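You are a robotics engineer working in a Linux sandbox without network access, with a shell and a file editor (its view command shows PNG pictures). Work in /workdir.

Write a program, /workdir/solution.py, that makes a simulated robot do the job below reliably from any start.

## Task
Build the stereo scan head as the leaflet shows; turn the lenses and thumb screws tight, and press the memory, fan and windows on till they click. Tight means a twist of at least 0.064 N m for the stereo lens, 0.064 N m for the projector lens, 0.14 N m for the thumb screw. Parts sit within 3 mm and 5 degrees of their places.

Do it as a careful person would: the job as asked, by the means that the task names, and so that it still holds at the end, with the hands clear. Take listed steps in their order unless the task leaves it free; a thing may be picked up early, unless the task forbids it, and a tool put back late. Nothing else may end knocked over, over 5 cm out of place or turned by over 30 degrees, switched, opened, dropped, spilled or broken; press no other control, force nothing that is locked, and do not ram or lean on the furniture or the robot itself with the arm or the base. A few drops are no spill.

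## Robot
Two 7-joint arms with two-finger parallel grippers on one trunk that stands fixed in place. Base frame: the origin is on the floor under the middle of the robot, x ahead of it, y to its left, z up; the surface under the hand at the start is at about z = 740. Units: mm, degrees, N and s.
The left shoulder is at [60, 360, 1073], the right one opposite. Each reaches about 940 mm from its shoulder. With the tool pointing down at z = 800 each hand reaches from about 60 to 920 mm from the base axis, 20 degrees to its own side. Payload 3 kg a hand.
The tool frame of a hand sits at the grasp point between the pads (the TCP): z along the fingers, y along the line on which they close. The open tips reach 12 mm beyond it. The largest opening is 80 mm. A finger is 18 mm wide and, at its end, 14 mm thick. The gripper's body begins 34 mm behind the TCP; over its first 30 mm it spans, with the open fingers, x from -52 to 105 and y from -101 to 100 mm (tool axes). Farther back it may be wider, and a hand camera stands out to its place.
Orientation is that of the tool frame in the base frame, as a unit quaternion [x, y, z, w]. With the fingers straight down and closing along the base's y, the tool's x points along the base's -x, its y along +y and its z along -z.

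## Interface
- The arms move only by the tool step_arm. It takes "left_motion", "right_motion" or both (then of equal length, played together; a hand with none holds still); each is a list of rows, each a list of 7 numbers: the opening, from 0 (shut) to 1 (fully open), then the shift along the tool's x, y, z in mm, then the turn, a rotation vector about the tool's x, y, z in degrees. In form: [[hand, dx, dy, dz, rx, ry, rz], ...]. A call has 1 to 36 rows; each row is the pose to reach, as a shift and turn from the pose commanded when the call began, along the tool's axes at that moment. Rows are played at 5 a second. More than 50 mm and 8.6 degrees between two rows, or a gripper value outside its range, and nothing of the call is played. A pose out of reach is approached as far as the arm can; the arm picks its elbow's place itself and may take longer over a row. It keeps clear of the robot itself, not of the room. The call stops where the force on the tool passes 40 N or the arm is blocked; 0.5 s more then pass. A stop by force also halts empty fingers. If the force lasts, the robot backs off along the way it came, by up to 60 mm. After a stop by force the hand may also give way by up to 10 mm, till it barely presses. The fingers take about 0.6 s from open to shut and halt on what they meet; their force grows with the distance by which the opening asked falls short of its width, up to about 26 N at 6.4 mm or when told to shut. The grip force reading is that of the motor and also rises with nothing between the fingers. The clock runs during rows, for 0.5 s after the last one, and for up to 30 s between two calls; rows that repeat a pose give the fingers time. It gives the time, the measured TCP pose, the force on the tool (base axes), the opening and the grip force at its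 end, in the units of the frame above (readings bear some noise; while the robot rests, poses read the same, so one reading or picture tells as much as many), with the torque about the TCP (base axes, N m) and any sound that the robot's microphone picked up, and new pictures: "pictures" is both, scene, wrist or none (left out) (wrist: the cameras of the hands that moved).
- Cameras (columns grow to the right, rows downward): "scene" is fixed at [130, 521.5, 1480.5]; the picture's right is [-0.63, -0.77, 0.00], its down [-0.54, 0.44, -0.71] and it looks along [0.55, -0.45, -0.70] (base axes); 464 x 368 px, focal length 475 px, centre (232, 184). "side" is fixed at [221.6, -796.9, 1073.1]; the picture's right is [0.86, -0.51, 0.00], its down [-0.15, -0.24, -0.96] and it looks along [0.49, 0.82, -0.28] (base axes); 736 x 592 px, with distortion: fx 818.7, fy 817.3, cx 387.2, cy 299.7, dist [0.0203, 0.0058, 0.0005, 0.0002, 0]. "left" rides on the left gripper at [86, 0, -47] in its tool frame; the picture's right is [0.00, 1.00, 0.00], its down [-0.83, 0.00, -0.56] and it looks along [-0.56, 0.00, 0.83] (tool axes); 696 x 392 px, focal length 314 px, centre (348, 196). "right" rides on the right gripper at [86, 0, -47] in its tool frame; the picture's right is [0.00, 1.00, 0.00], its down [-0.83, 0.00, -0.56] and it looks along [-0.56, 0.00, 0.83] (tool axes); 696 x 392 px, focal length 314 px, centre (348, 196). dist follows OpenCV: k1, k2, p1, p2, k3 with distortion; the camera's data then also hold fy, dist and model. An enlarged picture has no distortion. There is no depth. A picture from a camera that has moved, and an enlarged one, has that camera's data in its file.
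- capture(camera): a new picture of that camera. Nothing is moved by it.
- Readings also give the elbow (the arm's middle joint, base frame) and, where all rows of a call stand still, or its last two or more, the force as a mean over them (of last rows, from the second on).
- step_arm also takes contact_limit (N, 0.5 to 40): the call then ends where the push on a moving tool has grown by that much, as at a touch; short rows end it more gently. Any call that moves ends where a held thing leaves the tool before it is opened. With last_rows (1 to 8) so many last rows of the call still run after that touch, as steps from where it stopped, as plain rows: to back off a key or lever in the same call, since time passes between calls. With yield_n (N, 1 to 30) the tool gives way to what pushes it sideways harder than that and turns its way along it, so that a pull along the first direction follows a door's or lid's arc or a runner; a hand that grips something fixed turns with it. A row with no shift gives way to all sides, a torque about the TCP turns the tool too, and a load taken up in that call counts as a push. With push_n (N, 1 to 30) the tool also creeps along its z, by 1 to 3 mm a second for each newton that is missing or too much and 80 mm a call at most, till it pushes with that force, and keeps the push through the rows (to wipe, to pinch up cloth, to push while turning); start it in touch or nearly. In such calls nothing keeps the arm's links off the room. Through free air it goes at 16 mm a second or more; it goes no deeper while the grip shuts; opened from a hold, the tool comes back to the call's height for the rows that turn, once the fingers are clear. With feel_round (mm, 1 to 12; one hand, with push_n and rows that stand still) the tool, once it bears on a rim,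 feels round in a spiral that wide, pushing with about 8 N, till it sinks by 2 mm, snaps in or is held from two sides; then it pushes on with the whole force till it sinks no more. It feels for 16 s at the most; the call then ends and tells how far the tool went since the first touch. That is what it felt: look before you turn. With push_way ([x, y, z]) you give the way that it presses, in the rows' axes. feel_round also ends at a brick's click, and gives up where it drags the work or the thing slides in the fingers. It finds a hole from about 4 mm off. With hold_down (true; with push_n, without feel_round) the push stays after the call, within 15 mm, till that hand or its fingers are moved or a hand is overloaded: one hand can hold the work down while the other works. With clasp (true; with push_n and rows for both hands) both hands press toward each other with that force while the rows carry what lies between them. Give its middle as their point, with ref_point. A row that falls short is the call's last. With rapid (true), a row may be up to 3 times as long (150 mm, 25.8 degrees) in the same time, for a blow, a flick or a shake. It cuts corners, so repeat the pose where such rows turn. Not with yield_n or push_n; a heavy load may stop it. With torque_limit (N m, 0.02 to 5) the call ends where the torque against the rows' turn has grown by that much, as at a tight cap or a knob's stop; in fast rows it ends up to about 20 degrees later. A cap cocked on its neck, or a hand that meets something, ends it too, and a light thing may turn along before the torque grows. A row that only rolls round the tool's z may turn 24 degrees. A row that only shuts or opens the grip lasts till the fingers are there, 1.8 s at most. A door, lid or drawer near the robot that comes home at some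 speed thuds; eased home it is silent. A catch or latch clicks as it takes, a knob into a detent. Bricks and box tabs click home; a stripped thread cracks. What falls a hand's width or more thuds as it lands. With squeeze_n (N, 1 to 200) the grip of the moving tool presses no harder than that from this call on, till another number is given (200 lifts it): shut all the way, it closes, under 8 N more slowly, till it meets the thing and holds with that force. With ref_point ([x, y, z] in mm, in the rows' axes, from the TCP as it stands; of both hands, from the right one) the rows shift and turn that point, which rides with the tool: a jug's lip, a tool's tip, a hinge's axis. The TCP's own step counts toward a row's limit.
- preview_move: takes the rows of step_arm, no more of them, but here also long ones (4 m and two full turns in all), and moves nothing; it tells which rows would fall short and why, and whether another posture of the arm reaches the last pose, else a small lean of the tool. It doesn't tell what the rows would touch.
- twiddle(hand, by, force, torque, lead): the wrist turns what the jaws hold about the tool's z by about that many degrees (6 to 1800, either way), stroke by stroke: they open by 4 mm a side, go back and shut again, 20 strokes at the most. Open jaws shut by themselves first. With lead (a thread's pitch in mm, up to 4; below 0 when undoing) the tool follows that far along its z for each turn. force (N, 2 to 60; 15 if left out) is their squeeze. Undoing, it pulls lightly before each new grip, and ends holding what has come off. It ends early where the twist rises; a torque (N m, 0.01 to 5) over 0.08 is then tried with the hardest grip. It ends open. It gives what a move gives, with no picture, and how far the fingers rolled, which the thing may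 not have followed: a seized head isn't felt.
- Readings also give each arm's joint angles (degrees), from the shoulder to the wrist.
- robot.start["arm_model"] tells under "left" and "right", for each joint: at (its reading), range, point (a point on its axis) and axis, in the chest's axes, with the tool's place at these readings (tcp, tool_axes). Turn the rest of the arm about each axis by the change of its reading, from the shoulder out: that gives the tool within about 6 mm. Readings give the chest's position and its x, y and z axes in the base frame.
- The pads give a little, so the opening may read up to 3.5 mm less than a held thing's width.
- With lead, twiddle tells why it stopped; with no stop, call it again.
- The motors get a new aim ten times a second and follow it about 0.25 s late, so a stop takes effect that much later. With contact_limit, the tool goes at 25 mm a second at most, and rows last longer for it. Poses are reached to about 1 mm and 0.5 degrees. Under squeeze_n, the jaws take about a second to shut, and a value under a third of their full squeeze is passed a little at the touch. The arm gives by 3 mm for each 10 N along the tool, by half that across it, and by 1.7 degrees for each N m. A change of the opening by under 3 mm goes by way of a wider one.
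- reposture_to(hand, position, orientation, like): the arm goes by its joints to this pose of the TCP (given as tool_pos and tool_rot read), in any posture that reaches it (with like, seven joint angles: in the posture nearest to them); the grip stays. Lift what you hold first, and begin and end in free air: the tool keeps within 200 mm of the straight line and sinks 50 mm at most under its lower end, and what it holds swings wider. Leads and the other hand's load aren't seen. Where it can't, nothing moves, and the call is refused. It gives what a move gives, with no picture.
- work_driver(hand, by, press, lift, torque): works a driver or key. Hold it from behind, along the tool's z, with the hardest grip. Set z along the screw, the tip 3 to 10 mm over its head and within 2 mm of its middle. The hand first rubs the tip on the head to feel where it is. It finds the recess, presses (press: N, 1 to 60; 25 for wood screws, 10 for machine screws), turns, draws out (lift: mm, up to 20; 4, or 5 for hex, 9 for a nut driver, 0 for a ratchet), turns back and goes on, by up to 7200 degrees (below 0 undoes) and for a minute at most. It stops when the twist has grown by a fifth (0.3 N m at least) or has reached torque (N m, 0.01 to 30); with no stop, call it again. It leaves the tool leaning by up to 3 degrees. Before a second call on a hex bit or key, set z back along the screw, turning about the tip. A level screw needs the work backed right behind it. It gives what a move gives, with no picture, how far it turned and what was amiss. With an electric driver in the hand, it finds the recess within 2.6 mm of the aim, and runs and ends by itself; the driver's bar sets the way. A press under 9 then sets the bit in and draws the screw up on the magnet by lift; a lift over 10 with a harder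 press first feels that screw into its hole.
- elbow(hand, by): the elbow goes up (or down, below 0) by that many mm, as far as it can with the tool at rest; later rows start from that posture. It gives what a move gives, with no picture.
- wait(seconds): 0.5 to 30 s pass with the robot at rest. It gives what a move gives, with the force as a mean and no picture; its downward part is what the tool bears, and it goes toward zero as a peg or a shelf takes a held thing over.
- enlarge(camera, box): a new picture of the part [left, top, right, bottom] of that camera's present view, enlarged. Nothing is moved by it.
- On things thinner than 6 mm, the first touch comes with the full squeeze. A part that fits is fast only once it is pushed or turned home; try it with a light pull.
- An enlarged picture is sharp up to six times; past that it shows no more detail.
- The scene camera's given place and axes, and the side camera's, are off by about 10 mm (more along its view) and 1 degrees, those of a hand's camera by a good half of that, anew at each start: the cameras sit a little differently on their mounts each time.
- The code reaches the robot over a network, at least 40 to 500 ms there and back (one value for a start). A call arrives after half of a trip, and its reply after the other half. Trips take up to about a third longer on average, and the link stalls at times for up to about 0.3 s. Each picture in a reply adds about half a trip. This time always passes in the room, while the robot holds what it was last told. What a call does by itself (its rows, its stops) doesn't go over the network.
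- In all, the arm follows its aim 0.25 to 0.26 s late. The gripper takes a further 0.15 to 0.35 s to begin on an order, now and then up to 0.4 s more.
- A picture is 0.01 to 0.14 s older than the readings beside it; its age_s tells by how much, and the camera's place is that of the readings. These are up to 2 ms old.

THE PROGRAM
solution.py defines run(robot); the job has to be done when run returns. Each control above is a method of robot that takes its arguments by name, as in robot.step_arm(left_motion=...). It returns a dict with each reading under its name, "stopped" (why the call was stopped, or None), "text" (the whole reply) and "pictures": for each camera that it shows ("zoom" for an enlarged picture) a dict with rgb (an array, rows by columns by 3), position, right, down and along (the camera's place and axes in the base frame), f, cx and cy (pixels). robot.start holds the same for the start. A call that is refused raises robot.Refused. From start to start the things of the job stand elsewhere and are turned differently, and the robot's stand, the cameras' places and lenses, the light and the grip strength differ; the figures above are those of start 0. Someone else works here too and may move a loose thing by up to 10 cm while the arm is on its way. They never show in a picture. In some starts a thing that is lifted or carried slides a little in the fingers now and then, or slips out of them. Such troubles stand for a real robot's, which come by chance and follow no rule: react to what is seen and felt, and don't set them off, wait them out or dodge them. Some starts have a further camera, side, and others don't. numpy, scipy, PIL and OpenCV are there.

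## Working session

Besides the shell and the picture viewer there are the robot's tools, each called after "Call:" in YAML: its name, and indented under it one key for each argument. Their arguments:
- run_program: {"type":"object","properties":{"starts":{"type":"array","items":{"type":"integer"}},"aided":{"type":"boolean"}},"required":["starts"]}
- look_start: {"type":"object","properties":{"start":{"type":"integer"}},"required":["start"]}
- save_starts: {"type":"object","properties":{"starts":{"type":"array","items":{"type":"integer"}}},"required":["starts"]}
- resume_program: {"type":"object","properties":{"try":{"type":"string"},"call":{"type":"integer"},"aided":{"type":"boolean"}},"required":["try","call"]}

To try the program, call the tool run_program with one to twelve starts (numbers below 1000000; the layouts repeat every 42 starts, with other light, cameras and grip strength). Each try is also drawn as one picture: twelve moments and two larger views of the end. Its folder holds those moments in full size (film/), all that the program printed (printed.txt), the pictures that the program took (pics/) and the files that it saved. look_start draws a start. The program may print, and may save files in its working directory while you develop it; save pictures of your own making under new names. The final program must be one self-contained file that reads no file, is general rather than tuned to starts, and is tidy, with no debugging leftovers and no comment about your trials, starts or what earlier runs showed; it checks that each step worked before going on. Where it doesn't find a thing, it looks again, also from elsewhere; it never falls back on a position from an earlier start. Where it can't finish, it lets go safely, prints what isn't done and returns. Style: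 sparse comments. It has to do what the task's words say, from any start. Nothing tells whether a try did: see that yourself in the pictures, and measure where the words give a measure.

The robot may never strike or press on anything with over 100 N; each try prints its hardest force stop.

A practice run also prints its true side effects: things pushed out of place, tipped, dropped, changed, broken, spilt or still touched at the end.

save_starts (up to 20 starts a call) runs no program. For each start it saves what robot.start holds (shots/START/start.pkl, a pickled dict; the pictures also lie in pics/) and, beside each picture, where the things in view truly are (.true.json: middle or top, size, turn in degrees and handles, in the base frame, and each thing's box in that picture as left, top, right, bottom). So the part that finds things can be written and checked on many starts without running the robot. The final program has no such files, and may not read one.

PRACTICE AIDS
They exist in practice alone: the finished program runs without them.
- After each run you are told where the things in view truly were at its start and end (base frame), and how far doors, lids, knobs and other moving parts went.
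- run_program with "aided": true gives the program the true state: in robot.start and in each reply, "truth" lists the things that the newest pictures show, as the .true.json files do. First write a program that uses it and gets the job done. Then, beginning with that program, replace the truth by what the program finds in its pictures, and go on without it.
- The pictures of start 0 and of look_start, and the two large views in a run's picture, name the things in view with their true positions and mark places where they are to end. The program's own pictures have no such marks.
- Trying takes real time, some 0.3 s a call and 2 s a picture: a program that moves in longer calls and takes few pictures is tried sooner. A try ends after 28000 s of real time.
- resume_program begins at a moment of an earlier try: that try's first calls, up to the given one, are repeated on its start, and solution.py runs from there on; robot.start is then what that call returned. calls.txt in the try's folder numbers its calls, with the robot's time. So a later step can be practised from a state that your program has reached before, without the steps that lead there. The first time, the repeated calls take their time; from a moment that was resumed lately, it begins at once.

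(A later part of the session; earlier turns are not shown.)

```bash
cd /workdir && cat src/c_things.py
```

```text
# ---------------------------------------------------------------- the kit

class Kind:
    """A sort of part. `period` is the turn after which it looks the same (0: round). `cue` is its colour, the height
    at which that shows and the least share of the outline that it fills. `grip` is the place along x, the lowest and
    highest level for the pads, and the widths across y and, if it may be held that way too, across x."""

    def __init__(self, name, shapes, period, cue, grip=None, mute=(), gap=1.5):
        self.name, self.period, self.cue, self.grip = name, period, cue, grip
        self.model = Model(shapes, mute, gap)
        self.solids = self.model.solids
        self.round = all(s[0] == 'rod' for s in self.solids)
        self.height = max(s[6] for s in self.solids)
        self.radius = max(math.hypot(abs(s[1]) + s[3], abs(s[2]) + s[4]) if s[0] == 'box' else abs(s[1]) + s[3] for s in self.solids)
        self.skin = np.concatenate([p for s in self.solids for z in s[5:] for p, _ in outline(s, z, 4)])


def pocket(w, d, x):
    return [box(w + 6.7, d + 6.7, 16, 23, x), rect(w + 2.8, d + 2.8, 23, x)]


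def window(name, outer, inner, colour):
    return Kind(name, [rod(outer, 5, 13), ring(inner, 13)], 0, (colour, 11, 0.3), (0, 6, 13, 2 * outer, 2 * outer), [rod(outer - 5, 0, 5)])


TRIM = [rect(300, 5.5, 16, 0, -35.75)] + [rod(3.75, 16, 24.8, x, y) for x, y in ((-96, -16), (-96, 16), (-28, 9), (-28, -16))]
CHASSIS = Kind('chassis', TRIM + [box(379.4, 77.4, 0, 16), rod(11.4, 16, 26, 89), ring(9.4, 26, 89)]
               + pocket(30, 30, -125) + pocket(30, 30, 125) + pocket(38, 42, 18) + pocket(22, 22, 58)
               + [s for k in (-1, 1) for s in (rod(7, 28, 83.7, 170 * k), box(15, 50.8, 16, 22, 173.4 * k))],
               360, ('blue', 16, 0), None, [box(11, 45, 22, 28, 173.4 * k) for k in (-1, 1)], 2.0)
COVER = Kind('cover', [box(369, 58, 0, 73)] + [ring(r, 73, x) for r, x in ((2.6, -170), (14, -125), (16, 18), (9, 58), (14, 125), (2.6, 170))],
             360, ('blue', 55, 0.6), (0, 45, 73, 58, None), gap=2.0)
BOARD = Kind('processor board', [box(78, 42, 0, 1.6), box(33.6, 33.6, 1.6, 11, -13), box(8.1, 37.1, 1.6, 9.3, 22),
                                 ring(2.15, 1.6, -34, -16), ring(2.15, 1.6, 34, 9)], 360, ('green', 2, 0.2), (-13, 3, 11, 33.6, None))
SINK = Kind('heat sink', [box(28, 28, 0, 20)], 180, ('orange', 15, 0.35), (0, 9.5, 20, 28, 28), gap=1.0)
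FAN = Kind('fan', [box(32.7, 32.7, 0, 12), ring(5, 12.6)], 90, ('black', 10, 0.5), (0, 2, 12, 32.7, 32.7))
MEMORY = Kind('memory module', [box(3, 32, 0, 24)], 180, ('blue', 16, 0.15), (0, 10, 24, None, 3), gap=1.0)
SCREW = Kind('thumb screw', [rod(10.6, 15.2, 24.4), rod(2, 0.8, 12)], 0, ('white', 24, 0), (0, 13.5, 24.4, 21.2, 21.2), [rod(5.3, 12, 15.2)], 1.0)
RACK = Kind('rack', [box(100, 48, 0, 18.2, -38), box(10.8, 39.7, 18.2, 25)], 360, ('blue', 34, 0), gap=2.0)
FULL_RACK = Kind('rack', RACK.solids + [box(3, 32, 25, 42), rod(10.6, 21.4, 30.6, -36), rod(10.6, 21.4, 30.6, -76)], 360, ('blue', 34, 0.02))
PROJECTOR = Kind('pattern projector', [box(38, 42, 0, 23.8), rod(11, 23.8, 30)], 180, ('yellow', 18, 0.4), (0, 9, 23.8, 42, 38))
CAMERA = Kind('camera module', [box(30, 30, 0, 26), rod(15, 26.4, 32), ring(12.9, 32)], 90, ('red', 16, 0.08), (0, 9, 26, 30, 30))
SLIDE = Kind('stripe slide', [rod(7, 0, 14.8), ring(5.9, 15)], 180, ('purple', 9, 0.15), (0, 7.5, 15, 14, 14), gap=1.0)
LENS = Kind('stereo lens', [rod(14.9, 3.6, 34), ring(12.2, 34)], 0, ('black', 20, 0.4), (0, 21, 34, 29.5, 29.5), [rod(12.5, 0, 3.6)])
BEAM_LENS = Kind('projector lens', [rod(15.5, 0, 34), ring(11.8, 34)], 0, ('dark', 34, 0.05), (0, 21, 34, 31, 31))
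CARTRIDGE = Kind('drying cartridge', [rod(8, 0, 29.8)], 0, ('orange', 18, 0.5), (0, 14, 30, 16, 16), gap=1.0)
TEXTURE = Kind('texture camera', [box(22, 22, 0, 40), rod(7, 40, 57)], 90, ('green', 24, 0.25), (0, 20, 40, 22, 22))
RED = window('red window', 18.5, 11.5, 'red')
GREEN = window('green window', 13.5, 6.6, 'green')
WHITE = window('white window', 20.5, 13.6, 'white')

LEAFLET = Model([rect(420, 300, 0, 0, 150)] + [rect(w, 262.5, 0, 0, 138.8) for w in (201.7, 403.4)]
                + [rect(403.4, 87.5, 0, 0, 138.8), rect(0, 262.5, 0, 0, 138.8)], gap=6.0)

HUES = {'red': (-20, 11), 'orange': (11, 36), 'yellow': (36, 62), 'green': (85, 165), 'blue': (198, 238), 'purple': (250, 300)}


# ---------------------------------------------------------------- finding things

def colour_mask(view, colour):
    if colour not in view.masks:
        pixels = view.rgb[::4, ::4].reshape(-1, 3)
        pale = pixels[np.ptp(pixels, axis=1) < 0.25 * pixels.max(1)]
        grey = np.median(pale if len(pale) > 50 else pixels, axis=0)
        hue, saturation, value = cv2.split(cv2.cvtColor(cv2.blur(view.rgb, (2, 2)) / grey.astype(np.float32), cv2.COLOR_RGB2HSV))
        if colour in ('dark', 'black'):
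            mask = (value < (0.62 if colour == 'dark' else 0.38)) & ((saturation < 0.45) | (value < 0.25))
        elif colour == 'white':
            level = cv2.medianBlur(np.clip(value * 128, 0, 255).astype(np.uint8), 81) / 128
            mask = (value > 1.12 * level) & (saturation < 0.2)
        else:
            low, high = HUES[colour]
            mask = ((hue - low) % 360 < high - low) & (saturation > 0.38) & (value > 0.15)
        view.masks[colour] = mask.astype(np.uint8)
    return view.masks[colour]


def colour_share(kind, T, views, colour):
    """How much of the thing's outline has the colour, in the view that shows most."""
    shares = [0.0]
    for v in views:
        points = apply(T, kind.skin)
        if v.shows(points).mean() > 0.6:
            inside = np.zeros(v.size[::-1], np.uint8)
            cv2.fillConvexPoly(inside, cv2.convexHull(np.round(v.project(points)).astype(np.int32)), 1)
            shares.append(colour_mask(v, colour)[inside > 0].mean())
    return max(shares)


def right_colour(kind, T, views):
    if kind is BEAM_LENS and colour_share(kind, T, views, 'black') > 0.45:
        return False
    return kind.radius > 100 or colour_share(kind, T, views, kind.cue[0]) >= kind.cue[2]


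def plan_view(view, colour, z):
    """The colour's mask as seen from above at height z, 1 mm a pixel, and the place of its first pixel."""
    corner = np.array([440.0, -620.0])
    grid = np.stack(np.meshgrid(corner[0] + np.arange(540), corner[1] + np.arange(1240), [z], indexing='ij'), -1)[:, :, 0]
    uv = view.project(grid)
    near = np.linalg.norm(grid - view.camera[:3, 3], axis=-1) < 2.6 * (view.camera[2, 3] - z)
    inside = near & ((uv >= 0) & (uv < view.size - 1)).all(-1)
    return sample(colour_mask(view, colour), uv) * inside.astype(np.uint8), corner


def disc(size):
    return cv2.getStructuringElement(cv2.MORPH_ELLIPSE, (size, size))


def bars(mask, corner, z, length):
    """Poses of the long blobs in a plan view."""
    count, labels, stats, _ = cv2.connectedComponentsWithStats(mask)
    for i in range(1, count):
        if stats[i, 2:4].max() > 0.35 * length:
            points = np.argwhere(labels == i) + corner
            middle = points.mean(0)
            way = np.linalg.eigh(np.cov(points.T))[1][:, 1]
            along = (points - middle) @ way
            yaw = math.degrees(math.atan2(way[1], way[0]))
            for end in (along.min() + length / 2, along.max() - length / 2):
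                yield pose(*(middle + end * way), z, -90 + wrap(yaw + 90, 180))


def guesses(kind, view, floor):
    """Rough poses at which the view's colours suggest the thing."""
    colour, height, _ = kind.cue
    mask, corner = plan_view(view, colour, floor + height)
    if kind is CHASSIS:
        thin = mask & ~cv2.dilate(cv2.morphologyEx(mask, cv2.MORPH_OPEN, disc(15)), disc(7))
        return [T @ pose(0, 35.75) for T in bars(cv2.dilate(thin, disc(5)), corner, floor, 304)]
    if kind is COVER:
        return list(bars(cv2.morphologyEx(cv2.dilate(mask, disc(5)), cv2.MORPH_OPEN, disc(21)), corner, floor, 385))
    _, _, stats, middles = cv2.connectedComponentsWithStats(cv2.morphologyEx(mask, cv2.MORPH_CLOSE, disc(5)))
    largest = 5 * kind.radius + 2 * kind.height
    return [pose(*(m[::-1] + corner), floor, -90) for s, m in zip(stats[1:], middles[1:]) if s[4] > 25 and s[2:4].max() < largest]


def settle(kind, T, views, radius, span):
    """Searches round a rough pose, over turns up to `span`, and fits."""
    views = [v for v in views if v.shows(apply(T, kind.skin)).mean() > (0.25 if kind.radius < 70 else 0.05)]
    if not views:
        return T, 0.0
    stride = math.degrees(2.5 / kind.radius)
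    span = 0 if kind.round else min(span, kind.period / 2)
    T = search(kind.model, T, views, radius, 2.0 if radius > 5 else 1.0, np.arange(-(span // stride), span // stride + 1) * stride)
    T = fit(kind.model, T, views)
    return T, support(kind.model, T, views)[0]


def find(kind, views, floor, allowed=lambda T: True, span=50):
    """Likely poses of the thing with their scores, the best first."""
    tried, found = [], []
    for view in views:
        for T in guesses(kind, view, floor):
            if not allowed(T) or any(np.linalg.norm(T[:2, 3] - p) < 8 for p in tried):
                continue
            tried.append(T[:2, 3])
            big = kind.radius > 100
            T, score = settle(kind, T, views, 20 if big else 14, 3 if big else span)
            if score > 0.3 and allowed(T) and right_colour(kind, T, views):
                found.append((score, T))
    best = []
    for score, T in sorted(found, key=lambda f: -f[0]):
        if all(np.linalg.norm(T[:2, 3] - B[:2, 3]) > kind.radius for _, B in best):
            best.append((score, T))
    return best


def calibrate(views, T):
    """Fits the views' camera mount on the bare chassis, first by its coloured trim, and gives the chassis' pose."""
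    trim, coloured = Model(TRIM, CHASSIS.solids[4:], 1.0), [v.colours_only() for v in views]
    for radius in (20, 6):
        alone = [search(trim, T, [v], radius, 1.5, np.arange(-2, 2.1, 0.5)) for v in coloured]
        T = adjust(trim, T, coloured, (3, 3, 2, 1.5, 1), alone)
    return adjust(CHASSIS.model, T, views, (1.5, 1.2, 1.2, 1, 1, 0.8, 0.7, 0.6, 0.6))


def find_leaflet(views):
    T = search(LEAFLET, pose(920, 40, TABLE + 7, -90) @ turn([60, 0, 0]), views, 120, 5.0, range(-15, 16, 3))
    return fit(LEAFLET, T, views, reaches=(6, 4, 2.5, 2))


def along_stripes(T, view):
    """The slide's pose turned so that its y runs along its stripes."""
    axis = np.linspace(-5, 5, 81)
    grid = np.stack(np.meshgrid(axis, axis, [SLIDE.height]), -1)[:, :, 0]
    dy, dx = np.gradient(sample(view.tone, view.project(apply(T, grid)))[..., 0])
    across = np.angle(((dx + 1j * dy) ** 2)[np.hypot(grid[..., 0], grid[..., 1]) < 4.5].sum(), deg=True) / 2
    return T @ pose(yaw=across)
```

```bash
cd /workdir && cat src/d_arm.py src/e_plan.py
```

```text
# ---------------------------------------------------------------- arms

DOWN = turn([0, 180, 0])
CAMERA_AT = np.array([86.0, 0.0, -48.0])


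def hand_pose(position, yaw, pitch=0.0):
    """Fingers down. At yaw 0 the camera is on the robot's side; pitch swings the tips away from the camera."""
    return pose(*position, yaw) @ turn([0, -pitch, 0]) @ DOWN


def lean_and_yaw(T):
    """Splits a hand's orientation into a lean (rotation vector) after a turn about the vertical."""
    up = -T[:3, 2]
    lean = unit(np.array([-up[1], up[0], 0])) * math.degrees(math.acos(np.clip(up[2], -1, 1)))
    return lean, yaw_of(turn(-lean) @ T @ DOWN)


def finger_solids(width):
    half = width / 2
    return [s for k in (-1, 1) for s in (box(20, 15, -10, 11, 0, k * (half + 7)), box(22, 22, -40, -10, 0, k * (half + 17)))]


class Trouble(Exception):
    pass


class Lost(Trouble):
    """A thing is not where it was thought to be."""


class Arm:
    """Tracks the commanded pose (`aim`), about which the measured one (`at`) scatters, and the thing it holds."""

    def __init__(self, robot, side):
        self.robot, self.side = robot, side
        self.sign = 1 if side == 'left' else -1
        self.shoulder = np.array([60.0, 360.0 * self.sign, 1073.0])
        self.mount = np.zeros(7)
        self.held = self.hold = None
        self.read(robot.start)
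        self.opening = self.width
        self.resync()

    def read(self, reply):
        self.reply = reply
        self.at = np.eye(4)
        self.at[:3, :3] = Rotation.from_quat(reply[self.side + '_tool_rot']).as_matrix()
        self.at[:3, 3] = reply[self.side + '_tool_pos']
        self.width = reply[self.side + '_width']
        self.force = np.array(reply[self.side + '_wrist_force'], float)
        if self.held:
            self.held.T = self.at @ self.hold

    def resync(self):
        give = self.force @ self.at[:3, :3] * [0.15, 0.15, 0.3] * (np.linalg.norm(self.force) > 2)
        self.aim, self.doubt = self.at @ pose(*-give), np.array([4.0, 0.1])

    def wrist_turn(self, T):
        """How far the last joint is from the middle of its range at T, in degrees."""
        offset = T[:3, 3] - self.shoulder
        bearing = math.degrees(math.atan2(offset[1], offset[0]))
        return wrap(self.sign * (lean_and_yaw(T)[1] - bearing) + 48)

    def spare_reach(self, T):
        offset = T[:3, 3] - 207 * T[:3, 2] - self.shoulder
        along = offset @ T[:3, 2]
        return 717 - math.hypot(math.sqrt(offset @ offset - along ** 2) - 88, along)

    def reaches(self, T, spare=6):
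        return self.spare_reach(T) > spare and abs(self.wrist_turn(T)) < 160 and T[1, 3] * self.sign > -230

    def between(self, A, B, speed):
        (lean_a, yaw_a), (lean_b, yaw_b) = lean_and_yaw(A), lean_and_yaw(B)
        spin = self.sign * (self.wrist_turn(B) - self.wrist_turn(A))
        spin += wrap(yaw_b - yaw_a - spin)
        angle = abs(spin) + np.linalg.norm(lean_b - lean_a)
        n = max(1, math.ceil(np.linalg.norm(B[:3, 3] - A[:3, 3]) / speed), math.ceil(angle / 8))
        path = []
        for t in np.arange(1, n + 1) / n:
            T = turn(lean_a + t * (lean_b - lean_a)) @ pose(yaw=yaw_a + t * spin) @ DOWN
            T[:3, 3] = A[:3, 3] + t * (B[:3, 3] - A[:3, 3])
            path.append(T)
        return path

    def play(self, path, opening=None, **options):
        """One call through the poses of `path`. Tells whether it ran to its end."""
        self.opening = self.opening if opening is None else float(np.clip(opening, 0, 80))
        steps = [inv(self.aim) @ T for T in path]
        rows = [[min(1.0, self.opening / 80)] + [float(x) for x in (*D[:3, 3], *rotvec_of(D))] for D in steps]
        self.read(self.robot.step_arm(**{self.side + '_motion': rows}, **options))
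        whole = not self.reply['stopped'] and 'out of reach' not in self.reply['text']
        if self.held and (self.width < 0.4 * self.held_width or 'left the' in str(self.reply['stopped'])):
            self.resync()
            name, self.held = self.held.kind.name, None
            raise Lost(f'the {name} has left the fingers')
        error = inv(path[-1]) @ self.at
        if not whole or {'push_n', 'yield_n'} & set(options) or np.linalg.norm(error[:3, 3]) > 9:
            self.resync()
            return whole
        strides = np.linalg.norm(np.diff([self.aim[:3, 3]] + [T[:3, 3] for T in path], axis=0), axis=1)
        self.aim = path[-1].copy()
        if strides.sum() > 0.4 and np.linalg.norm(self.force) < 4.5:
            scatter = np.array([0.45 ** 2 + (0.04 * strides[-5:].max()) ** 2, 0.12 ** 2])
            self.doubt += [strides.sum() ** 2 * math.radians(1) ** 2 * self.doubt[1] + 0.005, 0.0005]
            gain = self.doubt / (self.doubt + scatter)
            self.aim = nudge(self.aim, np.r_[gain[0] * error[:3, 3], gain[1] * np.radians(rotvec_of(error))])
            self.doubt *= 1 - gain
        return True

    def move(self, *legs, speed=40.0, opening=None, **options):
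        """Goes through poses; a leg may also be (pose, mm per row)."""
        path, last = [], self.aim
        for leg in legs:
            goal, stride = leg if isinstance(leg, tuple) else (leg, speed)
            if not np.allclose(goal, last, atol=1e-6):
                path += self.between(last, goal, stride)
            last = goal
        path += [last] * 2
        while path:
            n = 1
            while n < min(36, len(path)) and np.linalg.norm(rotvec_of(inv(self.aim) @ path[n])) < 160:
                n += 1
            if not self.play(path[:n], opening, **options):
                return False
            path = path[n:]
        return True

    def wound(self):
        joints = self.reply[self.side + '_joint angles']
        return abs(joints[0]) > 75 or abs(joints[2]) > 55

    def unwind(self):
        """Back to the elbow-up posture; the hand has to be in free air."""
        offset = self.at[:3, 3] - self.shoulder
        like = [-self.sign * math.degrees(math.atan2(offset[1], offset[0])), 0, 0, 120, 0, 60, float(self.wrist_turn(self.at)) - 48]
        self.read(self.robot.reposture_to(hand=self.side, position=[float(x) for x in self.at[:3, 3]], like=like,
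                                          orientation=[float(x) for x in Rotation.from_matrix(self.at[:3, :3]).as_quat()]))
        self.resync()

    def home_in(self, goal, within=0.35):
        """Small corrections till the measured place is right, the height aside."""
        for attempt in range(12):
            miss = goal[:3, 3] - self.at[:3, 3]
            if math.hypot(*miss[:2]) < within * (1 + attempt / 10) and abs(miss[2]) < 0.9:
                return
            self.play([raised(goal, 0.5)] + [goal] * 3)

    def grip(self, opening, **options):
        self.play([self.aim] * 3, opening, **options)

    def take(self, thing, hold):
        self.held, self.hold, self.held_width = thing, hold, self.width
        thing.T = self.at @ hold

    def let_go(self, margin=3.5):
        self.held = None
        self.grip(self.width + 1 + 2 * margin)

    def twiddle(self, **options):
        self.held = None
        self.read(self.robot.twiddle(hand=self.side, **options))
        self.resync()
        self.opening = self.width

    def press(self, force, rows=8, **options):
        """Pushes straight down."""
        way = [float(x) for x in -self.aim[2, :3]]
        return self.play([self.aim] * rows, push_n=force, push_way=way, **options)

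    def look(self, target=None, radius=0.0):
        """A picture; enlarged round `target` where that is in view."""
        picture = None
        if target is not None:
            camera = nudge(self.at @ pose(*CAMERA_AT) @ turn([0, -34.25, 0]) @ pose(yaw=90), self.mount)
            x, y, depth = apply(inv(camera), target)
            half = max(radius * 314 / max(depth, 1), 33)
            if half < 170:
                u = np.clip(348 + 314 * x / depth, half * 1.775, 696 - half * 1.775)
                v = np.clip(196 + 314 * y / depth, half, 392 - half)
                frame = [u - half * 1.775, v - half, u + half * 1.775, v + half]
                picture = self.robot.enlarge(camera=self.side, box=[round(float(k)) for k in frame])['pictures']['zoom']
        picture = picture or self.robot.capture(camera=self.side)['pictures'][self.side]
        return View(dict(picture, position=apply(self.at, CAMERA_AT)), self.mount, [(self.at, finger_solids(self.width))])


# ---------------------------------------------------------------- planning

BODY = np.concatenate([patch(np.linspace(-32, 32, 8), np.linspace(-101, 101, 25), [-34]),
                       patch([-32, 32], np.linspace(-101, 101, 25), [-60]),
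                       patch([-52, -42], np.linspace(-32, 32, 8), [-55]), patch([42, 52, 62], [-6, 6], [-52]),
                       patch(np.linspace(70, 102, 5), np.linspace(-20, 20, 5), [-35]), patch([108], [-20, 0, 20], [-58])])
PITCHES = sorted(range(-35, 36, 5), key=abs)
MARGINS = ((7, 0), (3.5, 1.5), (2, 4))  # room beside each pad before it closes, and what that costs


def hand_skin(width):
    """Points on the underside of the gripper's body, the camera and the fingers, in the tool frame."""
    half, parts = width / 2, [BODY]
    for k in (-1, 1):
        parts += [patch([-9, 0, 9], k * (half + np.array([0, 7, 14])), [12, 3]),
                  patch([-10, 0, 10], k * (half + np.array([2, 10, 18])), [-8]),
                  patch([-10.5, 0, 10.5], k * (half + np.array([4, 15, 26])), [-20])]
    return np.concatenate(parts)


class Thing:
    def __init__(self, kind, T):
        self.kind, self.T = kind, T

    def covers(self, point):
        x, y, _ = apply(inv(self.T), point)
        return any(abs(x - s[1]) < s[3] + 3 and abs(y - s[2]) < s[4] + 3 for s in self.kind.solids)


class Obstacles:
    """Things as upright columns on the table, and the slanting leaflet behind them."""

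    def __init__(self, things, leaflet=None):
        self.leaflet = leaflet
        rows = []
        for thing in things:
            for kind, x, y, a, b, _, top in thing.kind.solids:
                size = (a, b, 0) if kind == 'box' else (0, 0, a)
                rows.append((*apply(thing.T, [x, y, top]), *unit(thing.T[:2, 0]), *size))
        self.columns = np.float32(rows)

    def clearance(self, points):
        """The least distance of each set of points (the last but one axis) from any obstacle."""
        p = np.float32(points)
        least = p[..., 2] - TABLE
        if self.leaflet is not None:
            q = apply(inv(self.leaflet), p)
            least = np.minimum(least, np.maximum(q[..., 2], np.abs(q[..., 0]) - 215) - 4)
        low, high = p.reshape(-1, 3).min(0) - 25, p.reshape(-1, 3).max(0) + 25
        for x, y, top, c, s, a, b, r in self.columns:
            size = math.hypot(a, b) + r
            if top < low[2] or not (low[0] - size < x < high[0] + size and low[1] - size < y < high[1] + size):
                continue
            dx, dy, dz = p[..., 0] - x, p[..., 1] - y, p[..., 2] - top
            du, dv = np.abs(dx * c + dy * s) - a, np.abs(dy * c - dx * s) - b
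            aside = np.hypot(np.maximum(du, 0), np.maximum(dv, 0)) + np.minimum(np.maximum(du, dv), 0) - r
            least = np.minimum(least, np.hypot(np.maximum(aside, 0), np.maximum(dz, 0)) + np.minimum(np.maximum(aside, dz), 0))
        return least.min(-1)


def grasp_pose(kind, yaw, tips, pitch):
    """The hand in the part's frame, with the pads' lowest corner at the level `tips`."""
    x, _, top = kind.grip[:3]
    middle = (tips + min(top, tips + 18)) / 2
    G = hand_pose((x, 0, middle), yaw, pitch)
    level = tips + 12 * math.cos(math.radians(pitch)) + 9 * abs(math.sin(math.radians(pitch)))
    return G @ pose(z=(level - middle) / G[2, 2])


def clears(kind, G):
    """Whether the gripper's body and the camera stay off the part itself."""
    return Obstacles([Thing(kind, pose(z=TABLE))]).clearance(apply(raised(G, TABLE), BODY)) > 3


def grip_width(kind, yaw):
    return kind.grip[3] if yaw % 180 < 45 else kind.grip[4]


def stance_cost(arm, hands, width, obstacles):
    """What it costs to have the hand at each of these poses with that opening."""
    cost = np.array([abs(arm.wrist_turn(H)) / 150 + 3 / arm.spare_reach(H) if arm.reaches(H) else np.inf for H in hands])
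    able = np.isfinite(cost)
    if able.any():
        room = obstacles.clearance(np.array([apply(H, hand_skin(width)) for H in np.array(hands)[able]]))
        cost[able] += np.where(room > 0.4, 8 * np.exp(-room / 2.5), np.inf)
    return cost


Plan = collections.namedtuple('Plan', 'cost arm grasp goal width margin', defaults=(None,) * 5)
NO_PLAN = Plan(np.inf)


def cheapest(plans):
    return min(plans, key=lambda p: p.cost, default=NO_PLAN)


def plan(arm, kind, start, goal, obstacles, pitches=PITCHES):
    """The cheapest grasp that serves both at `start` and at `goal`. For a part with no front the goal's yaw is chosen."""
    low, top = kind.grip[1:3]
    yaws = [y for y in range(0, 360, 15 if kind.round else 90) if grip_width(kind, y)]
    best = NO_PLAN
    for pitch in pitches:
        for tips in np.arange(low, max(top - 6.5, low) + 0.1, 2.0):
            fixed = abs(pitch) / 6 + max(0, 14 - (top - tips)) ** 2 / 25
            for width in {grip_width(kind, yaw) for yaw in yaws}:
                if fixed >= best.cost:
                    continue
                ways = [grasp_pose(kind, yaw, tips, pitch) for yaw in yaws if grip_width(kind, yaw) == width]
                ways = [G for G in ways if clears(kind, G)]
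                put = stance_cost(arm, [goal @ G for G in ways], width + 6, obstacles)
                for margin, penalty in MARGINS:
                    if not ways or fixed + penalty + put.min() >= best.cost:
                        continue
                    take = stance_cost(arm, [start @ G for G in ways], min(width + 2 * margin, 80), obstacles)
                    total = take[:, None] + put + fixed + penalty
                    if kind.period:
                        total[~np.eye(len(ways), dtype=bool)] = np.inf
                    i, j = np.unravel_index(total.argmin(), total.shape)
                    if total[i, j] < best.cost:
                        best = Plan(total[i, j], arm, ways[i], goal @ ways[j] @ inv(ways[i]), width, margin)
    return best


def plan_stretch(arm, start, obstacles):
    """A grasp for a cover beyond upright reach: off its middle, or with the hand rolled across its top."""
    best = NO_PLAN
    for u in (0, 30, 60):
        for roll in range(0, 21, 2):
            fixed = u / 40 + roll / 3
            if fixed < best.cost:
                rolled = pose(-arm.sign * u, 0, 63) @ turn([roll, 0, 0]) @ pose(z=-63)
                grasps = [rolled @ grasp_pose(COVER, yaw, tips, pitch) for yaw in (0, 180) for pitch in PITCHES for tips in (52, 56)]
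                grasps = [G for G in grasps if clears(COVER, G)]
                cost = stance_cost(arm, [start @ G for G in grasps], 76, obstacles) + fixed
                if cost.min() < best.cost:
                    best = Plan(cost.min(), arm, grasps[cost.argmin()], None, 58 + roll / 5, 8)
    return best
```

```bash
cd /workdir && cat src/f_job.py
```

```text
# ---------------------------------------------------------------- the job

Step = collections.namedtuple('Step', 'name kind base u entry rest seat click twist')

# A part goes on its base at u along it. Its foot enters at the level `entry`, comes to `rest` under a light
# push and ends at `seat`, clicked home or turned tight.
STEPS = [Step(*s) for s in (
    ('board', BOARD, 'chassis', -62, 31, 25, 25, False, 0),
    ('heat sink', SINK, 'board', -13, 11, 3.1, 3.1, False, 0),
    ('memory', MEMORY, 'board', 22, 9.3, 6.8, 1.6, True, 0),
    ('fan', FAN, 'heat sink', 0, 20, 17, 16, True, 0),
    ('projector', PROJECTOR, 'chassis', 18, 23, 16, 16, False, 0),
    ('left camera', CAMERA, 'chassis', -125, 23, 16, 16, False, 0),
    ('right camera', CAMERA, 'chassis', 125, 23, 16, 16, False, 0),
    ('slide', SLIDE, 'projector', 0, 30, 23.5, 23.5, False, 0),
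    ('projector lens', BEAM_LENS, 'projector', 0, 39, 26.4, 24, False, 0.064),
    ('left lens', LENS, 'left camera', 0, 33, 30.2, 28, False, 0.064),
    ('right lens', LENS, 'right camera', 0, 33, 30.2, 28, False, 0.064),
    ('cartridge', CARTRIDGE, 'chassis', 89, 26, 16, 16, False, 0),
    ('texture camera', TEXTURE, 'chassis', 58, 23, 16, 16, False, 0),
    ('cover', COVER, 'chassis', 0, 28, 16, 16, False, 0),
    ('left screw', SCREW, 'cover', -170, 73, 67, 61, False, 0.14),
    ('right screw', SCREW, 'cover', 170, 73, 67, 61, False, 0.14),
    ('left red window', RED, 'cover', -125, 73, 69.3, 68, True, 0),
    ('white window', WHITE, 'cover', 18, 73, 69.3, 68, True, 0),
    ('green window', GREEN, 'cover', 58, 73, 69.3, 68, True, 0),
    ('right red window', RED, 'cover', 125, 73, 69.3, 68, True, 0))]

# Kind, how many, and the side on which they are laid out (0: either).
KIT = ((COVER, 1, 0), (FULL_RACK, 1, 1), (BOARD, 1, 1), (SINK, 1, 1), (FAN, 1, 1), (RED, 2, 1), (GREEN, 1, 1), (WHITE, 1, 1),
       (PROJECTOR, 1, -1), (CAMERA, 2, -1), (TEXTURE, 1, -1), (CARTRIDGE, 1, -1), (SLIDE, 1, -1), (LENS, 2, -1), (BEAM_LENS, 1, -1))

# The left hand's place, yaw and pitch for the first pictures; the right hand mirrors them.
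SURVEY = ((540, 270, 1000, 0, 0), (690, 350, 970, -90, 0), (690, 110, 915, -90, -10), (620, 70, 915, 0, 15),
          (690, 110, 915, 75, 0), (680, 150, 930, 75, -28), (740, 200, 940, 0, 0), (650, 110, 1000, 0, 25))

PAD_PLANE = turn([90, 0, 0])
SLIDING = np.array([3, 3, 0.3, 0.02, 0.02, 0.2])


class Bench:
    """Where things are, and moving the hands among them."""

    def __init__(self, robot):
        self.robot = robot
        self.arms = [Arm(robot, 'left'), Arm(robot, 'right')]
        self.things, self.named, self.leaflet = [], {}, None

    def obstacles(self, *left_out):
        return Obstacles([t for t in self.things if t not in left_out], self.leaflet)

    def loose(self, kind):
        return [t for t in self.things if t.kind is kind and t not in self.named.values()]

    def vacant(self, T):
        return 460 < T[0, 3] < 960 and not any(t.covers(T[:3, 3]) for t in self.things)

    def park(self, arm):
        home = hand_pose((480, 430 * arm.sign, 1030), 0)
        if np.linalg.norm(arm.aim[:3, 3] - home[:3, 3]) > 20:
            arm.move(raised(arm.aim, max(0, 900 - arm.aim[2, 3])), home, speed=48)
        if arm.wound():
            arm.unwind()

    def make_way(self, arm):
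        for other in self.arms:
            if other is not arm or arm.wound():
                self.park(other)

    def travel(self, arm, goal, opening=None):
        """Up, across and down, just high enough to clear everything."""
        points = hand_skin(max(arm.width, opening or 0))
        if arm.held:
            points = np.r_[points, apply(arm.hold, arm.held.kind.skin)]
        obstacles = self.obstacles(arm.held)
        for attempt in range(2):
            lowest = max(arm.aim[2, 3], goal[2, 3])
            for level in np.arange(lowest, max(lowest, 950) + 1, 10):
                start, end = (raised(T, level - T[2, 3]) for T in (arm.aim, goal))
                if obstacles.clearance(np.array([apply(T, points) for T in arm.between(start, end, 10)])).min() > 14:
                    break
            if arm.move((start, 25), (end, 40), (goal, 20), opening=opening):
                return
            if arm.reply['stopped']:
                break
            self.park(arm)
        raise Trouble('the way is blocked')

    def look(self, arm, target=None, radius=0.0, subjects=()):
        view = arm.look(target, radius)
        view.blockers += [(t.T, t.kind.solids) for t in self.things if t not in subjects and distance(t.T, arm.at) < t.kind.radius + 150]
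        return view

    def survey(self):
        views = {}
        for arm in self.arms:
            self.park(arm)
        for arm in self.arms:
            s = arm.sign
            views[s] = []
            for x, y, z, yaw, pitch in SURVEY:
                arm.move(hand_pose((x, y * s, z), yaw * s, pitch))
                views[s].append(arm.look())
            self.park(arm)
            found = find(CHASSIS, views[s][:1], TABLE) or find(CHASSIS, views[s], TABLE)
            if not found:
                raise Trouble('the chassis is nowhere to be seen')
            chassis = calibrate(views[s][:-1], found[0][1])
        self.named['chassis'] = Thing(CHASSIS, chassis)
        self.things.append(self.named['chassis'])
        self.leaflet = find_leaflet([views[1][-1], views[-1][-1]])
        for kind, count, side in KIT:
            seen = [views[side][i] for i in (0, 1, 6)] if side else views[-1][:-1]
            for score, T in find(kind, seen, TABLE, lambda T: self.vacant(T) and T[1, 3] * side >= 0)[:count]:
                if score > 0.38:
                    self.enter(kind, T)

    def enter(self, kind, T):
        if kind is FULL_RACK:
            self.things += [Thing(RACK, T), Thing(MEMORY, T @ pose(z=18))] + [Thing(SCREW, T @ pose(u, 0, 6.2)) for u in (-36, -76)]
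        else:
            self.things.append(Thing(kind, T))

    def seek(self, kind, near):
        """Looks for a thing from above the place `near`, then from all round."""
        x, y = near[:2, 3]
        poses = [hand_pose((min(x - 60, 740), y, 920), 0), hand_pose((min(x, 740), y + 60, 920), -90), hand_pose((min(x, 740), y - 60, 920), 90)]
        poses += [hand_pose((x, y * s, z), yaw * s, pitch) for s in (np.sign(y), -np.sign(y)) for x, y, z, yaw, pitch in SURVEY[:2] + SURVEY[6:7]]
        views = []
        for H in poses:
            arm = self.arms[int(H[1, 3] < 0)]
            if not arm.reaches(H):
                continue
            self.make_way(arm)
            self.travel(arm, H, opening=80)
            views.append(self.look(arm))
            for score, T in find(kind, views[-3:], TABLE, self.vacant, 90)[:1]:
                note('seek', kind.name, score, T[:3, 3], yaw_of(T))
                if score > 0.45:
                    return self.enter(kind, T)
        raise Trouble(f'the {kind.name} is nowhere to be seen')


class Job(Bench):
    def choose(self, thing, start, goal, pitches=PITCHES):
        obstacles = self.obstacles(thing)
        return cheapest(plan(arm, thing.kind, start, goal, obstacles, pitches) for arm in self.arms)

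    def free_spot(self, thing):
        others = np.concatenate([apply(t.T, t.kind.skin) for t in self.things if t is not thing])[:, :2]
        spots = patch(np.arange(520, 640, 10), np.arange(-150, 151, 15), [TABLE])
        room = np.linalg.norm(spots[:, None, :2] - others, axis=-1).min(1)
        return pose(*spots[(np.minimum(room, 125) - 0.05 * np.abs(spots[:, 1])).argmax()])

    def draw_near(self, cover, goal):
        """A plan that sets the cover down within upright reach."""
        obstacles, middle = self.obstacles(cover), grasp_pose(COVER, 0, 55, 0)
        way = cheapest(plan_stretch(arm, cover.T, obstacles) for arm in self.arms)
        spots = [pose(-dx, dy) @ cover.T for dx in range(0, 121, 10) for dy in range(-160, 161, 20)]
        spots.sort(key=lambda T: 0.05 * distance(T, cover.T) - min(15, max(a.spare_reach(T @ middle) for a in self.arms)))
        for T in spots if way.arm else ():
            if (way.arm.reaches(T @ way.grasp, 12) and obstacles.clearance(apply(raised(T, 18), COVER.skin)) > 17
                    and stance_cost(way.arm, [T @ way.grasp], 76, obstacles) < 5 and self.choose(cover, T, goal).cost < 6):
                return way._replace(goal=T)
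        return NO_PLAN

    def route(self, thing, goal):
        """The next move: a thing and its plan. That is the thing to its goal, else to a place on the table from which
        it is easier, else a neighbour out of the way."""
        direct = self.choose(thing, thing.T, goal)
        if thing.kind in (MEMORY, SCREW) or direct.arm and tilt_of(direct.grasp) > 179:
            return thing, direct
        if thing.kind is COVER:
            return thing, direct if direct.cost < 3 else cheapest([self.draw_near(thing, goal), direct._replace(cost=direct.cost + 20)])
        best, total = direct, direct.cost - 2.5
        for yaw in {yaw_of(goal), yaw_of(thing.T)} if thing.kind.period else (0,):
            spot = self.free_spot(thing) @ pose(yaw=yaw)
            onward = self.choose(thing, spot, goal).cost
            first = self.choose(thing, thing.T, spot) if onward < total else NO_PLAN
            if first.arm and onward + first.cost / 4 < total:
                best, total = first, onward + first.cost / 4
        if best.arm:
            return thing, best
        near = [t for t in self.things if t.kind.grip and t.kind not in (MEMORY, SCREW, COVER) and t is not thing and t not in self.named.values()]
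        for other in sorted(near, key=lambda t: distance(t.T, thing.T))[:3]:
            way = self.choose(other, other.T, self.free_spot(other) @ pose(yaw=yaw_of(other.T)))
            if way.arm and distance(other.T, thing.T) < 130:
                return other, way
        return thing, NO_PLAN

    def approach(self, thing, way):
        """Goes over the thing and looks. Tells whether it lies as the plan took it to."""
        arm, kind, before = way.arm, thing.kind, thing.T
        self.make_way(arm)
        over, centre = raised(thing.T @ way.grasp, 45), apply(thing.T, [0, 0, kind.height / 2])
        views = []
        for H in (raised(over, 15) @ pose(y=50 * np.sign(over[:2, 1] @ (arm.shoulder - centre)[:2])), over) if kind is MEMORY else (over,):
            self.travel(arm, H, opening=min(80, way.width + 2 * way.margin))
            views.append(self.look(arm, centre, kind.radius + 18, [thing]))
        T, score = settle(kind, thing.T, views, *((10, 3) if kind is COVER else (5, 8)))
        if score < 0.45:
            raise Lost(f'the {kind.name} is not where it was')
        thing.T = along_stripes(T, views[-1]) if kind is SLIDE else T
        return distance(before, thing.T) < 3 and abs(wrap(yaw_of(thing.T) - yaw_of(before))) < 5

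    def close_on(self, thing, way):
        arm, kind, goal = way.arm, thing.kind, thing.T @ way.grasp
        if not arm.move((raised(goal, 22), 10), (goal, 5), contact_limit=8):
            raise Lost(f'the fingers met something at the {kind.name}')
        arm.home_in(goal, 0.5)
        arm.grip(0)
        if not max(way.width - 4, 0.4 * way.width) < arm.width < way.width + 3:
            raise Lost(f'the {kind.name} is not gripped')
        dx, _, dz = (inv(goal) @ arm.at)[:3, 3]
        arm.take(thing, inv(way.grasp @ pose(dx, 0, dz)))

    def pick(self, thing, way):
        arm = way.arm
        self.close_on(thing, way)
        view = self.look(arm, apply(thing.T, [0, 0, thing.kind.height / 2]), thing.kind.radius + 30, [thing])
        arm.seen = self.in_hand(arm, arm.hold, view, 0)
        arm.move((raised(arm.aim, 25), 6))

    def in_hand(self, arm, hold, view, radius):
        """The held thing's pose in the tool frame as this picture shows it."""
        model, plane, T = arm.held.kind.model, arm.at @ pose(z=5) @ PAD_PLANE, arm.at @ hold
        found = [fit(model, T, [view], SLIDING, plane)]
        if radius:
            found.append(fit(model, search(model, T, [view], radius, 1.0, range(-20, 21, 4), plane), [view], SLIDING, plane))
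        scores = [support(model, T, [view])[0] - 0.1 * i for i, T in enumerate(found)]
        note('   in hand', np.array(scores))
        return inv(arm.at) @ found[np.argmax(scores)]

    def check_hold(self, arm, view):
        """Takes account of a slide in the fingers since the last picture; tells whether there was one."""
        seen = self.in_hand(arm, arm.seen, view, 8)
        slide = seen @ inv(arm.seen)
        points = apply(arm.hold, arm.held.kind.skin)
        points = points[np.linalg.norm(points, axis=1) < 80]
        size = np.linalg.norm(apply(slide, points) - points, axis=1).max()
        note('   slide', size, slide[:3, 3], rotvec_of(slide))
        if size < 1.5:
            return False
        arm.seen = seen
        arm.take(arm.held, slide @ arm.hold)
        return True

    def put_down(self, arm, goal):
        thing = arm.held
        self.travel(arm, raised(goal, 20) @ inv(arm.hold))
        self.check_hold(arm, self.look(arm, apply(thing.T, [0, 0, thing.kind.height / 2]), thing.kind.radius + 30, [thing]))
        arm.move((raised(goal, 4) @ inv(arm.hold), 5), contact_limit=5)
        arm.press(3, 8)
        arm.press(1, 4)
        arm.let_go(5)
        thing.T = upright(thing.T, TABLE)
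        arm.move((raised(arm.aim, 35), 10))

    def sight(self, arm, step, spin):
        """From over the place, with the part in hand: the place at its base's foot, as the picture shows it."""
        thing, base = arm.held, self.named[step.base]
        offset = pose(step.u, 0, 0, spin)
        hover = raised(base.T @ offset, 100 if thing.kind is COVER else step.entry + 35)
        self.travel(arm, hover @ inv(arm.hold))
        view = self.look(arm, apply(base.T @ offset, [0, 0, step.entry + 17]), thing.kind.radius + 35, [thing, base])
        self.check_hold(arm, view)
        if thing.kind is COVER:
            return base.T @ offset
        view.blockers.append((thing.T, thing.kind.solids))
        model = base.kind.model
        T = fit(model, search(model, base.T, [view], 2), [view], FLAT * [1, 1, 1, 1, 1, 1e-4 if base.kind.radius > 100 else 1])
        if support(model, T, [view])[0] < 0.35:
            raise Trouble(f'the {base.kind.name} is not where it was')
        return T @ offset

    def lower_in(self, arm, step, place, spiral):
        """Lets the held part down into its place, feeling for it if need be. Tells whether it went in."""
        def is_in():
            x, y, z = (inv(place) @ arm.held.T)[:3, 3]
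            note('   level', np.array([x, y, z - step.rest]), rotvec_of(inv(place) @ arm.held.T))
            return z < step.rest + 1.5 and math.hypot(x, y) < 3.5
        above = raised(place, step.entry + 3) @ inv(arm.hold)
        if arm.move((above, 8), contact_limit=6):
            arm.home_in(above)
        self.heard = ''
        arm.press(4, int(step.entry - step.rest) + 9, yield_n=1.5)
        self.heard += arm.reply['text']
        if is_in():
            return True
        arm.press(7, 6, yield_n=1.5)
        self.heard += arm.reply['text']
        if is_in():
            return True
        arm.press(6, 4, feel_round=spiral)
        self.heard += arm.reply['text']
        return is_in()

    def click(self, arm, step, place):
        for force in (8, 14, 20, 26):
            if 'snap' in self.heard:
                return
            arm.press(force, 6)
            self.heard += arm.reply['text']
            note('   pressed', (inv(place) @ arm.held.T)[:3, 3] - [0, 0, step.seat])
        if 'snap' not in self.heard:
            raise Trouble(f'the {step.name} does not click')

    def insert(self, arm, step, spin):
        thing = arm.held
        for spiral in (2, 3, 4):
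            place = self.sight(arm, step, spin)
            if self.lower_in(arm, step, place, spiral):
                break
            arm.move((raised(arm.aim, 12), 4))
        else:
            raise Trouble(f'the {step.name} does not go in')
        if step.click:
            self.click(arm, step, place)
        arm.press(1, 5)
        if step.twist:
            if tilt_of(arm.at) < 178:
                arm.let_go()
                thing.T = raised(place, step.rest)
                arm.move((raised(arm.aim, 20), 8))
                way = self.choose(thing, thing.T, thing.T, [0])
                self.approach(thing, way)
                self.close_on(thing, way)
                arm = way.arm
            self.tighten(arm, step)
        else:
            arm.let_go()
        thing.T = upright(thing.T, place[2, 3] + step.seat)
        arm.move((raised(arm.aim, 20), 8), (raised(arm.aim, 45), 15))
        view = self.look(arm, apply(thing.T, [0, 0, thing.kind.height / 2]), thing.kind.radius + 18, [thing])
        thing.T = fit(thing.kind.model, thing.T, [view])
        note('   left', (inv(place) @ thing.T)[:2, 3], yaw_of(inv(place) @ thing.T), support(thing.kind.model, thing.T, [view])[0])

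    def tighten(self, arm, step):
        for _ in range(3):
            arm.twiddle(by=1800, force=15, torque=1.6 * step.twist, lead=0.8)
            if arm.reply['stopped']:
                return
        raise Trouble(f'the {step.name} does not get tight')

    def fit_part(self, step):
        goal = self.named[step.base].T @ pose(step.u, 0, step.rest)
        last = goal
        for attempt in range(10):
            if not self.loose(step.kind):
                self.seek(step.kind, last)
            if step.kind is SCREW:
                thing = min(self.loose(SCREW), key=lambda t: self.choose(t, t.T, goal).cost)
            else:
                thing = min(self.loose(step.kind), key=lambda t: distance(t.T, goal))
            thing, way = self.route(thing, goal)
            if not way.arm:
                raise Trouble(f'there is no way to grip the {step.name}')
            final = thing.kind is step.kind and distance(way.goal, goal) < 1
            note(step.name, thing.kind.name, 'final' if final else 'relay', way.arm.side, way.cost, way.grasp[:3, 3], lean_and_yaw(way.grasp), way.margin)
            try:
                if not self.approach(thing, way):
                    continue
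                self.pick(thing, way)
                if final:
                    self.insert(way.arm, step, yaw_of(inv(goal) @ way.goal))
                    self.named[step.name] = thing
                    return
                self.put_down(way.arm, way.goal)
            except Lost as lost:
                note('LOST', lost)
                self.things.remove(thing)
                last = thing.T
                way.arm.let_go(7)
                way.arm.move((raised(way.arm.aim, 40), 10))
                self.seek(thing.kind, last)
        raise Trouble(f'the {step.name} is not done')
```

```bash
cd /workdir && cat dev/x_run.py dev/build.py dev/offline.py dev/mont.py; cat dev/show.sh; ls runs/024_start0 | head -30; ls runs/024_start0 | wc -l; df -h . | tail -1
```

```text
import pickle, base64, time, traceback, zlib
np.set_printoptions(precision=2, suppress=True, linewidth=200)
LOG = open('log.txt', 'w')
def note(*a):
    print(*['%.2f' % x if isinstance(x, float) else x for x in a], file=LOG, flush=True)
class Spy:
    def __init__(self, robot, n=0):
        self._r, self.start, self.n = robot, robot.start, n
        self.Refused = robot.Refused
    def __getattr__(self, name):
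        f = getattr(self._r, name)
        def call(**k):
            r = f(**k); self.n += 1
            side = k.get('hand') or k.get('camera') or ('left' if 'left_motion' in k else 'right')
            opts = {a: b for a, b in k.items() if 'motion' not in a and a not in ('hand', 'camera', 'push_way', 'box')}
            rows = k.get(side + '_motion')
            words = [l for l in r['text'].split('\n') if l and not any(l.startswith(p) for p in ('left joints', 'right joints', 'clock', 'left_', 'right_', 'chest', 'truth'))] if name not in ('enlarge', 'capture') else []
            if side + '_tool_pos' in r and name not in ('enlarge', 'capture'):
                note('   #%d %s %s %s %s t=%.0f j=%s p=%s F=%s w=%.1f %s' % (self.n, name, side[0], len(rows) if rows else '', opts or '', r['clock'], ','.join('%.0f' % j for j in r[side + '_joint angles']), np.array(r[side + '_tool_pos']),
                     np.array(r[side + '_wrist_force']), r[side + '_width'], ' | '.join(words)[:700]))
            return r
        return call
_init = View.__init__
VIEWS = []
def _keep(self, picture, mount, blockers=()):
    _init(self, picture, mount, blockers); self.picture = picture; self.no = SPY.n; VIEWS.extend([] if WATCH else [self])
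View.__init__ = _keep
_fit = fit
def fit(model, T, views, *a, **k):
    out = _fit(model, T, views, *a, **k)
    if WATCH:
        v = views[-1]
        name = [n for n, x in globals().items() if isinstance(x, Kind) and x.model is model]
        d = inv(T) @ out
        note('      fit #%d' % v.no, name, 'moved', d[:3, 3], rotvec_of(d), 'support %.2f %.2f' % support(model, out, views))
        if not hasattr(v, 'drawn'): v.drawn = v.picture['rgb'][:, :, ::-1].copy()
        for p in Edges(model, out, v).uv:
            cv2.circle(v.drawn, tuple(int(x) for x in np.round(p * 16)), 14, (255, 0, 255), -1, cv2.LINE_AA, 4)
        cv2.imwrite('v%03d.jpg' % v.no, v.drawn)
        v.fits = getattr(v, 'fits', []) + [(name, T, out)]
        pickle.dump((v.picture, v.mount, v.blockers, v.fits), open('v%03d.pkl' % v.no, 'wb'))
    return out
WATCH = False
KINDS = {n: x for n, x in list(globals().items()) if isinstance(x, Kind)}
def save(job, label):
    name = lambda k: [n for n, x in KINDS.items() if x is k][0]
    S = dict(n=SPY.n, things=[(name(t.kind), {k: v for k, v in vars(t).items() if k != 'kind'}) for t in job.things], named={k: job.things.index(t) for k, t in job.named.items()},
             arms=[{k: v for k, v in vars(a).items() if k not in ('robot', 'reply', 'held')} for a in job.arms], other={k: v for k, v in vars(job).items() if k not in ('robot', 'arms', 'things', 'named')})
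    pickle.dump(S, open('ck_%03d.pkl' % SPY.n, 'wb'))
    note('== checkpoint', label, 'call', SPY.n)
def restore(job, S):
    for n, d in S['things']:
        t = Thing(KINDS[n], d['T']); vars(t).update(d); job.things.append(t)
    job.named = {k: job.things[i] for k, i in S['named'].items()}
    for a, d in zip(job.arms, S['arms']): vars(a).update(d)
    vars(job).update(S['other']); SPY.n = S['n']
def run(robot):
    global SPY, WATCH
    SPY = Spy(robot)
    job = Job(SPY)
    try:
        if STATE: restore(job, pickle.loads(zlib.decompress(base64.b64decode(STATE))))
        else:
            job.survey()
            for t in job.things: note(t.kind.name, t.T[:3, 3], yaw_of(t.T))
            note('leaflet', job.leaflet[:3, 3], yaw_of(job.leaflet))
            save(job, 'survey')
            pickle.dump([(v.picture, v.mount, v.blockers) for v in VIEWS], open('survey.pkl', 'wb'))
        WATCH = True
        if 'experiment' in globals(): return experiment(job)
        for step in STEPS[:LAST]:
            if step.name not in job.named:
                job.fit_part(step); save(job, step.name)
        for arm in job.arms: job.park(arm)
    except Exception as e:
        note(traceback.format_exc()); print(len(job.named), repr(e)[:150])
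import glob, sys, base64, zlib
src = ''.join(open(f).read() for f in sorted(glob.glob('/workdir/src/*.py')))
state, last, extras = None, 99, []
for a in sys.argv[1:]:
    if a.endswith('.pkl'): state = base64.b64encode(zlib.compress(open(a, 'rb').read())).decode()
    elif a.isdigit(): last = int(a)
    else: extras.append(a)
if extras: src += '\nSTATE = %r\nLAST = %d\n' % (state, last)
for extra in extras:
    src += '\n\n' + open(extra).read()
open('/workdir/solution.py', 'w').write(src.rstrip() + '\n')
compile(src, 's', 'exec')
import glob, json, pickle, types, sys
exec(''.join(open(f).read() for f in sorted(glob.glob('/workdir/src/*.py'))))
np.set_printoptions(precision=2, suppress=True, linewidth=200)
note = print
KINDS = {n: x for n, x in list(globals().items()) if isinstance(x, Kind)}
def load_job(path, start=0):
    S = pickle.load(open(path, 'rb'))
    job = Job(types.SimpleNamespace(start=pickle.load(open('/workdir/shots/%d/start.pkl' % start, 'rb'))))
    for n, d in S['things']:
        t = Thing(KINDS[n], d['T']); vars(t).update(d); job.things.append(t)
    job.named = {k: job.things[i] for k, i in S['named'].items()}
    for a, d in zip(job.arms, S['arms']): vars(a).update(d)
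    vars(job).update(S['other'])
    return job
def load_view(path):
    picture, mount, blockers, fits = pickle.load(open(path, 'rb'))
    v = View(picture, mount, blockers); v.fits = fits
    return v
def draw(v, items, scale=1):
    im = cv2.resize(v.rgb.astype(np.uint8)[:, :, ::-1], None, fx=scale, fy=scale, interpolation=cv2.INTER_CUBIC)
    for model, T in items:
        for p in Edges(model, T, v).uv:
            cv2.circle(im, tuple(int(x) for x in np.round(((p + 0.5) * scale - 0.5) * 16)), 14, (255, 0, 255), -1, cv2.LINE_AA, 4)
    return im
sys.path.insert(0, '/workdir/dev')
from mont import mont
import sys, cv2, numpy as np
def mont(files, cols=2, flip=False, scale=1.0, out='/tmp/m.png', label=True):
    ims=[]
    for f in files:
        a=cv2.imread(f) if isinstance(f,str) else f
        if flip: a=a[::-1,::-1].copy()
        if scale!=1: a=cv2.resize(a,None,fx=scale,fy=scale,interpolation=cv2.INTER_CUBIC if scale>1 else cv2.INTER_AREA)
        if label and isinstance(f,str): cv2.putText(a,f.split('/')[-1][:-4],(4,14),0,0.5,(0,0,255),1)
        ims.append(a)
    h=max(a.shape[0] for a in ims); w=max(a.shape[1] for a in ims)
    rows=(len(ims)+cols-1)//cols
    W=np.zeros((rows*h,cols*w,3),np.uint8)
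    for i,a in enumerate(ims): W[(i//cols)*h:(i//cols)*h+a.shape[0],(i%cols)*w:(i%cols)*w+a.shape[1]]=a
    cv2.imwrite(out,W)
if __name__=='__main__':
    import argparse
    ap=argparse.ArgumentParser(); ap.add_argument('files',nargs='+'); ap.add_argument('-c',type=int,default=2); ap.add_argument('-f',action='store_true'); ap.add_argument('-s',type=float,default=1); ap.add_argument('-o',default='/tmp/m.png')
    a=ap.parse_args(); mont(a.files,a.c,a.f,a.s,a.o)
#!/bin/bash
# show.sh RUN [from-pattern]
cd /workdir/runs/$1_start*; grep -v "step_arm [lr] [0-9]*  t=.*w=[0-9.]* $" log.txt | grep -v "fit #\|contact_limit': 8.*w=[0-9.]* $\|'push_n': 1}.*w=[0-9.]* $\|^eased" | cut -c1-${2:-330} | sed 's/ j=[-0-9,]*//; s/^ *//; s/step_arm //; s/  */ /g'
calls.txt
ck_036.pkl
ck_056.pkl
ck_093.pkl
ck_121.pkl
ck_143.pkl
ck_169.pkl
ck_205.pkl
ck_232.pkl
ck_253.pkl
ck_287.pkl
film
film.png
log.txt
pics
printed.txt
solution.py
survey.pkl
v038.jpg
v038.pkl
v042.jpg
v042.pkl
v045.jpg
v045.pkl
v056.jpg
v056.pkl
v059.jpg
v059.pkl
v064.jpg
v064.pkl
114
/dev/vda        252G  2.9G   79G   4% /
```

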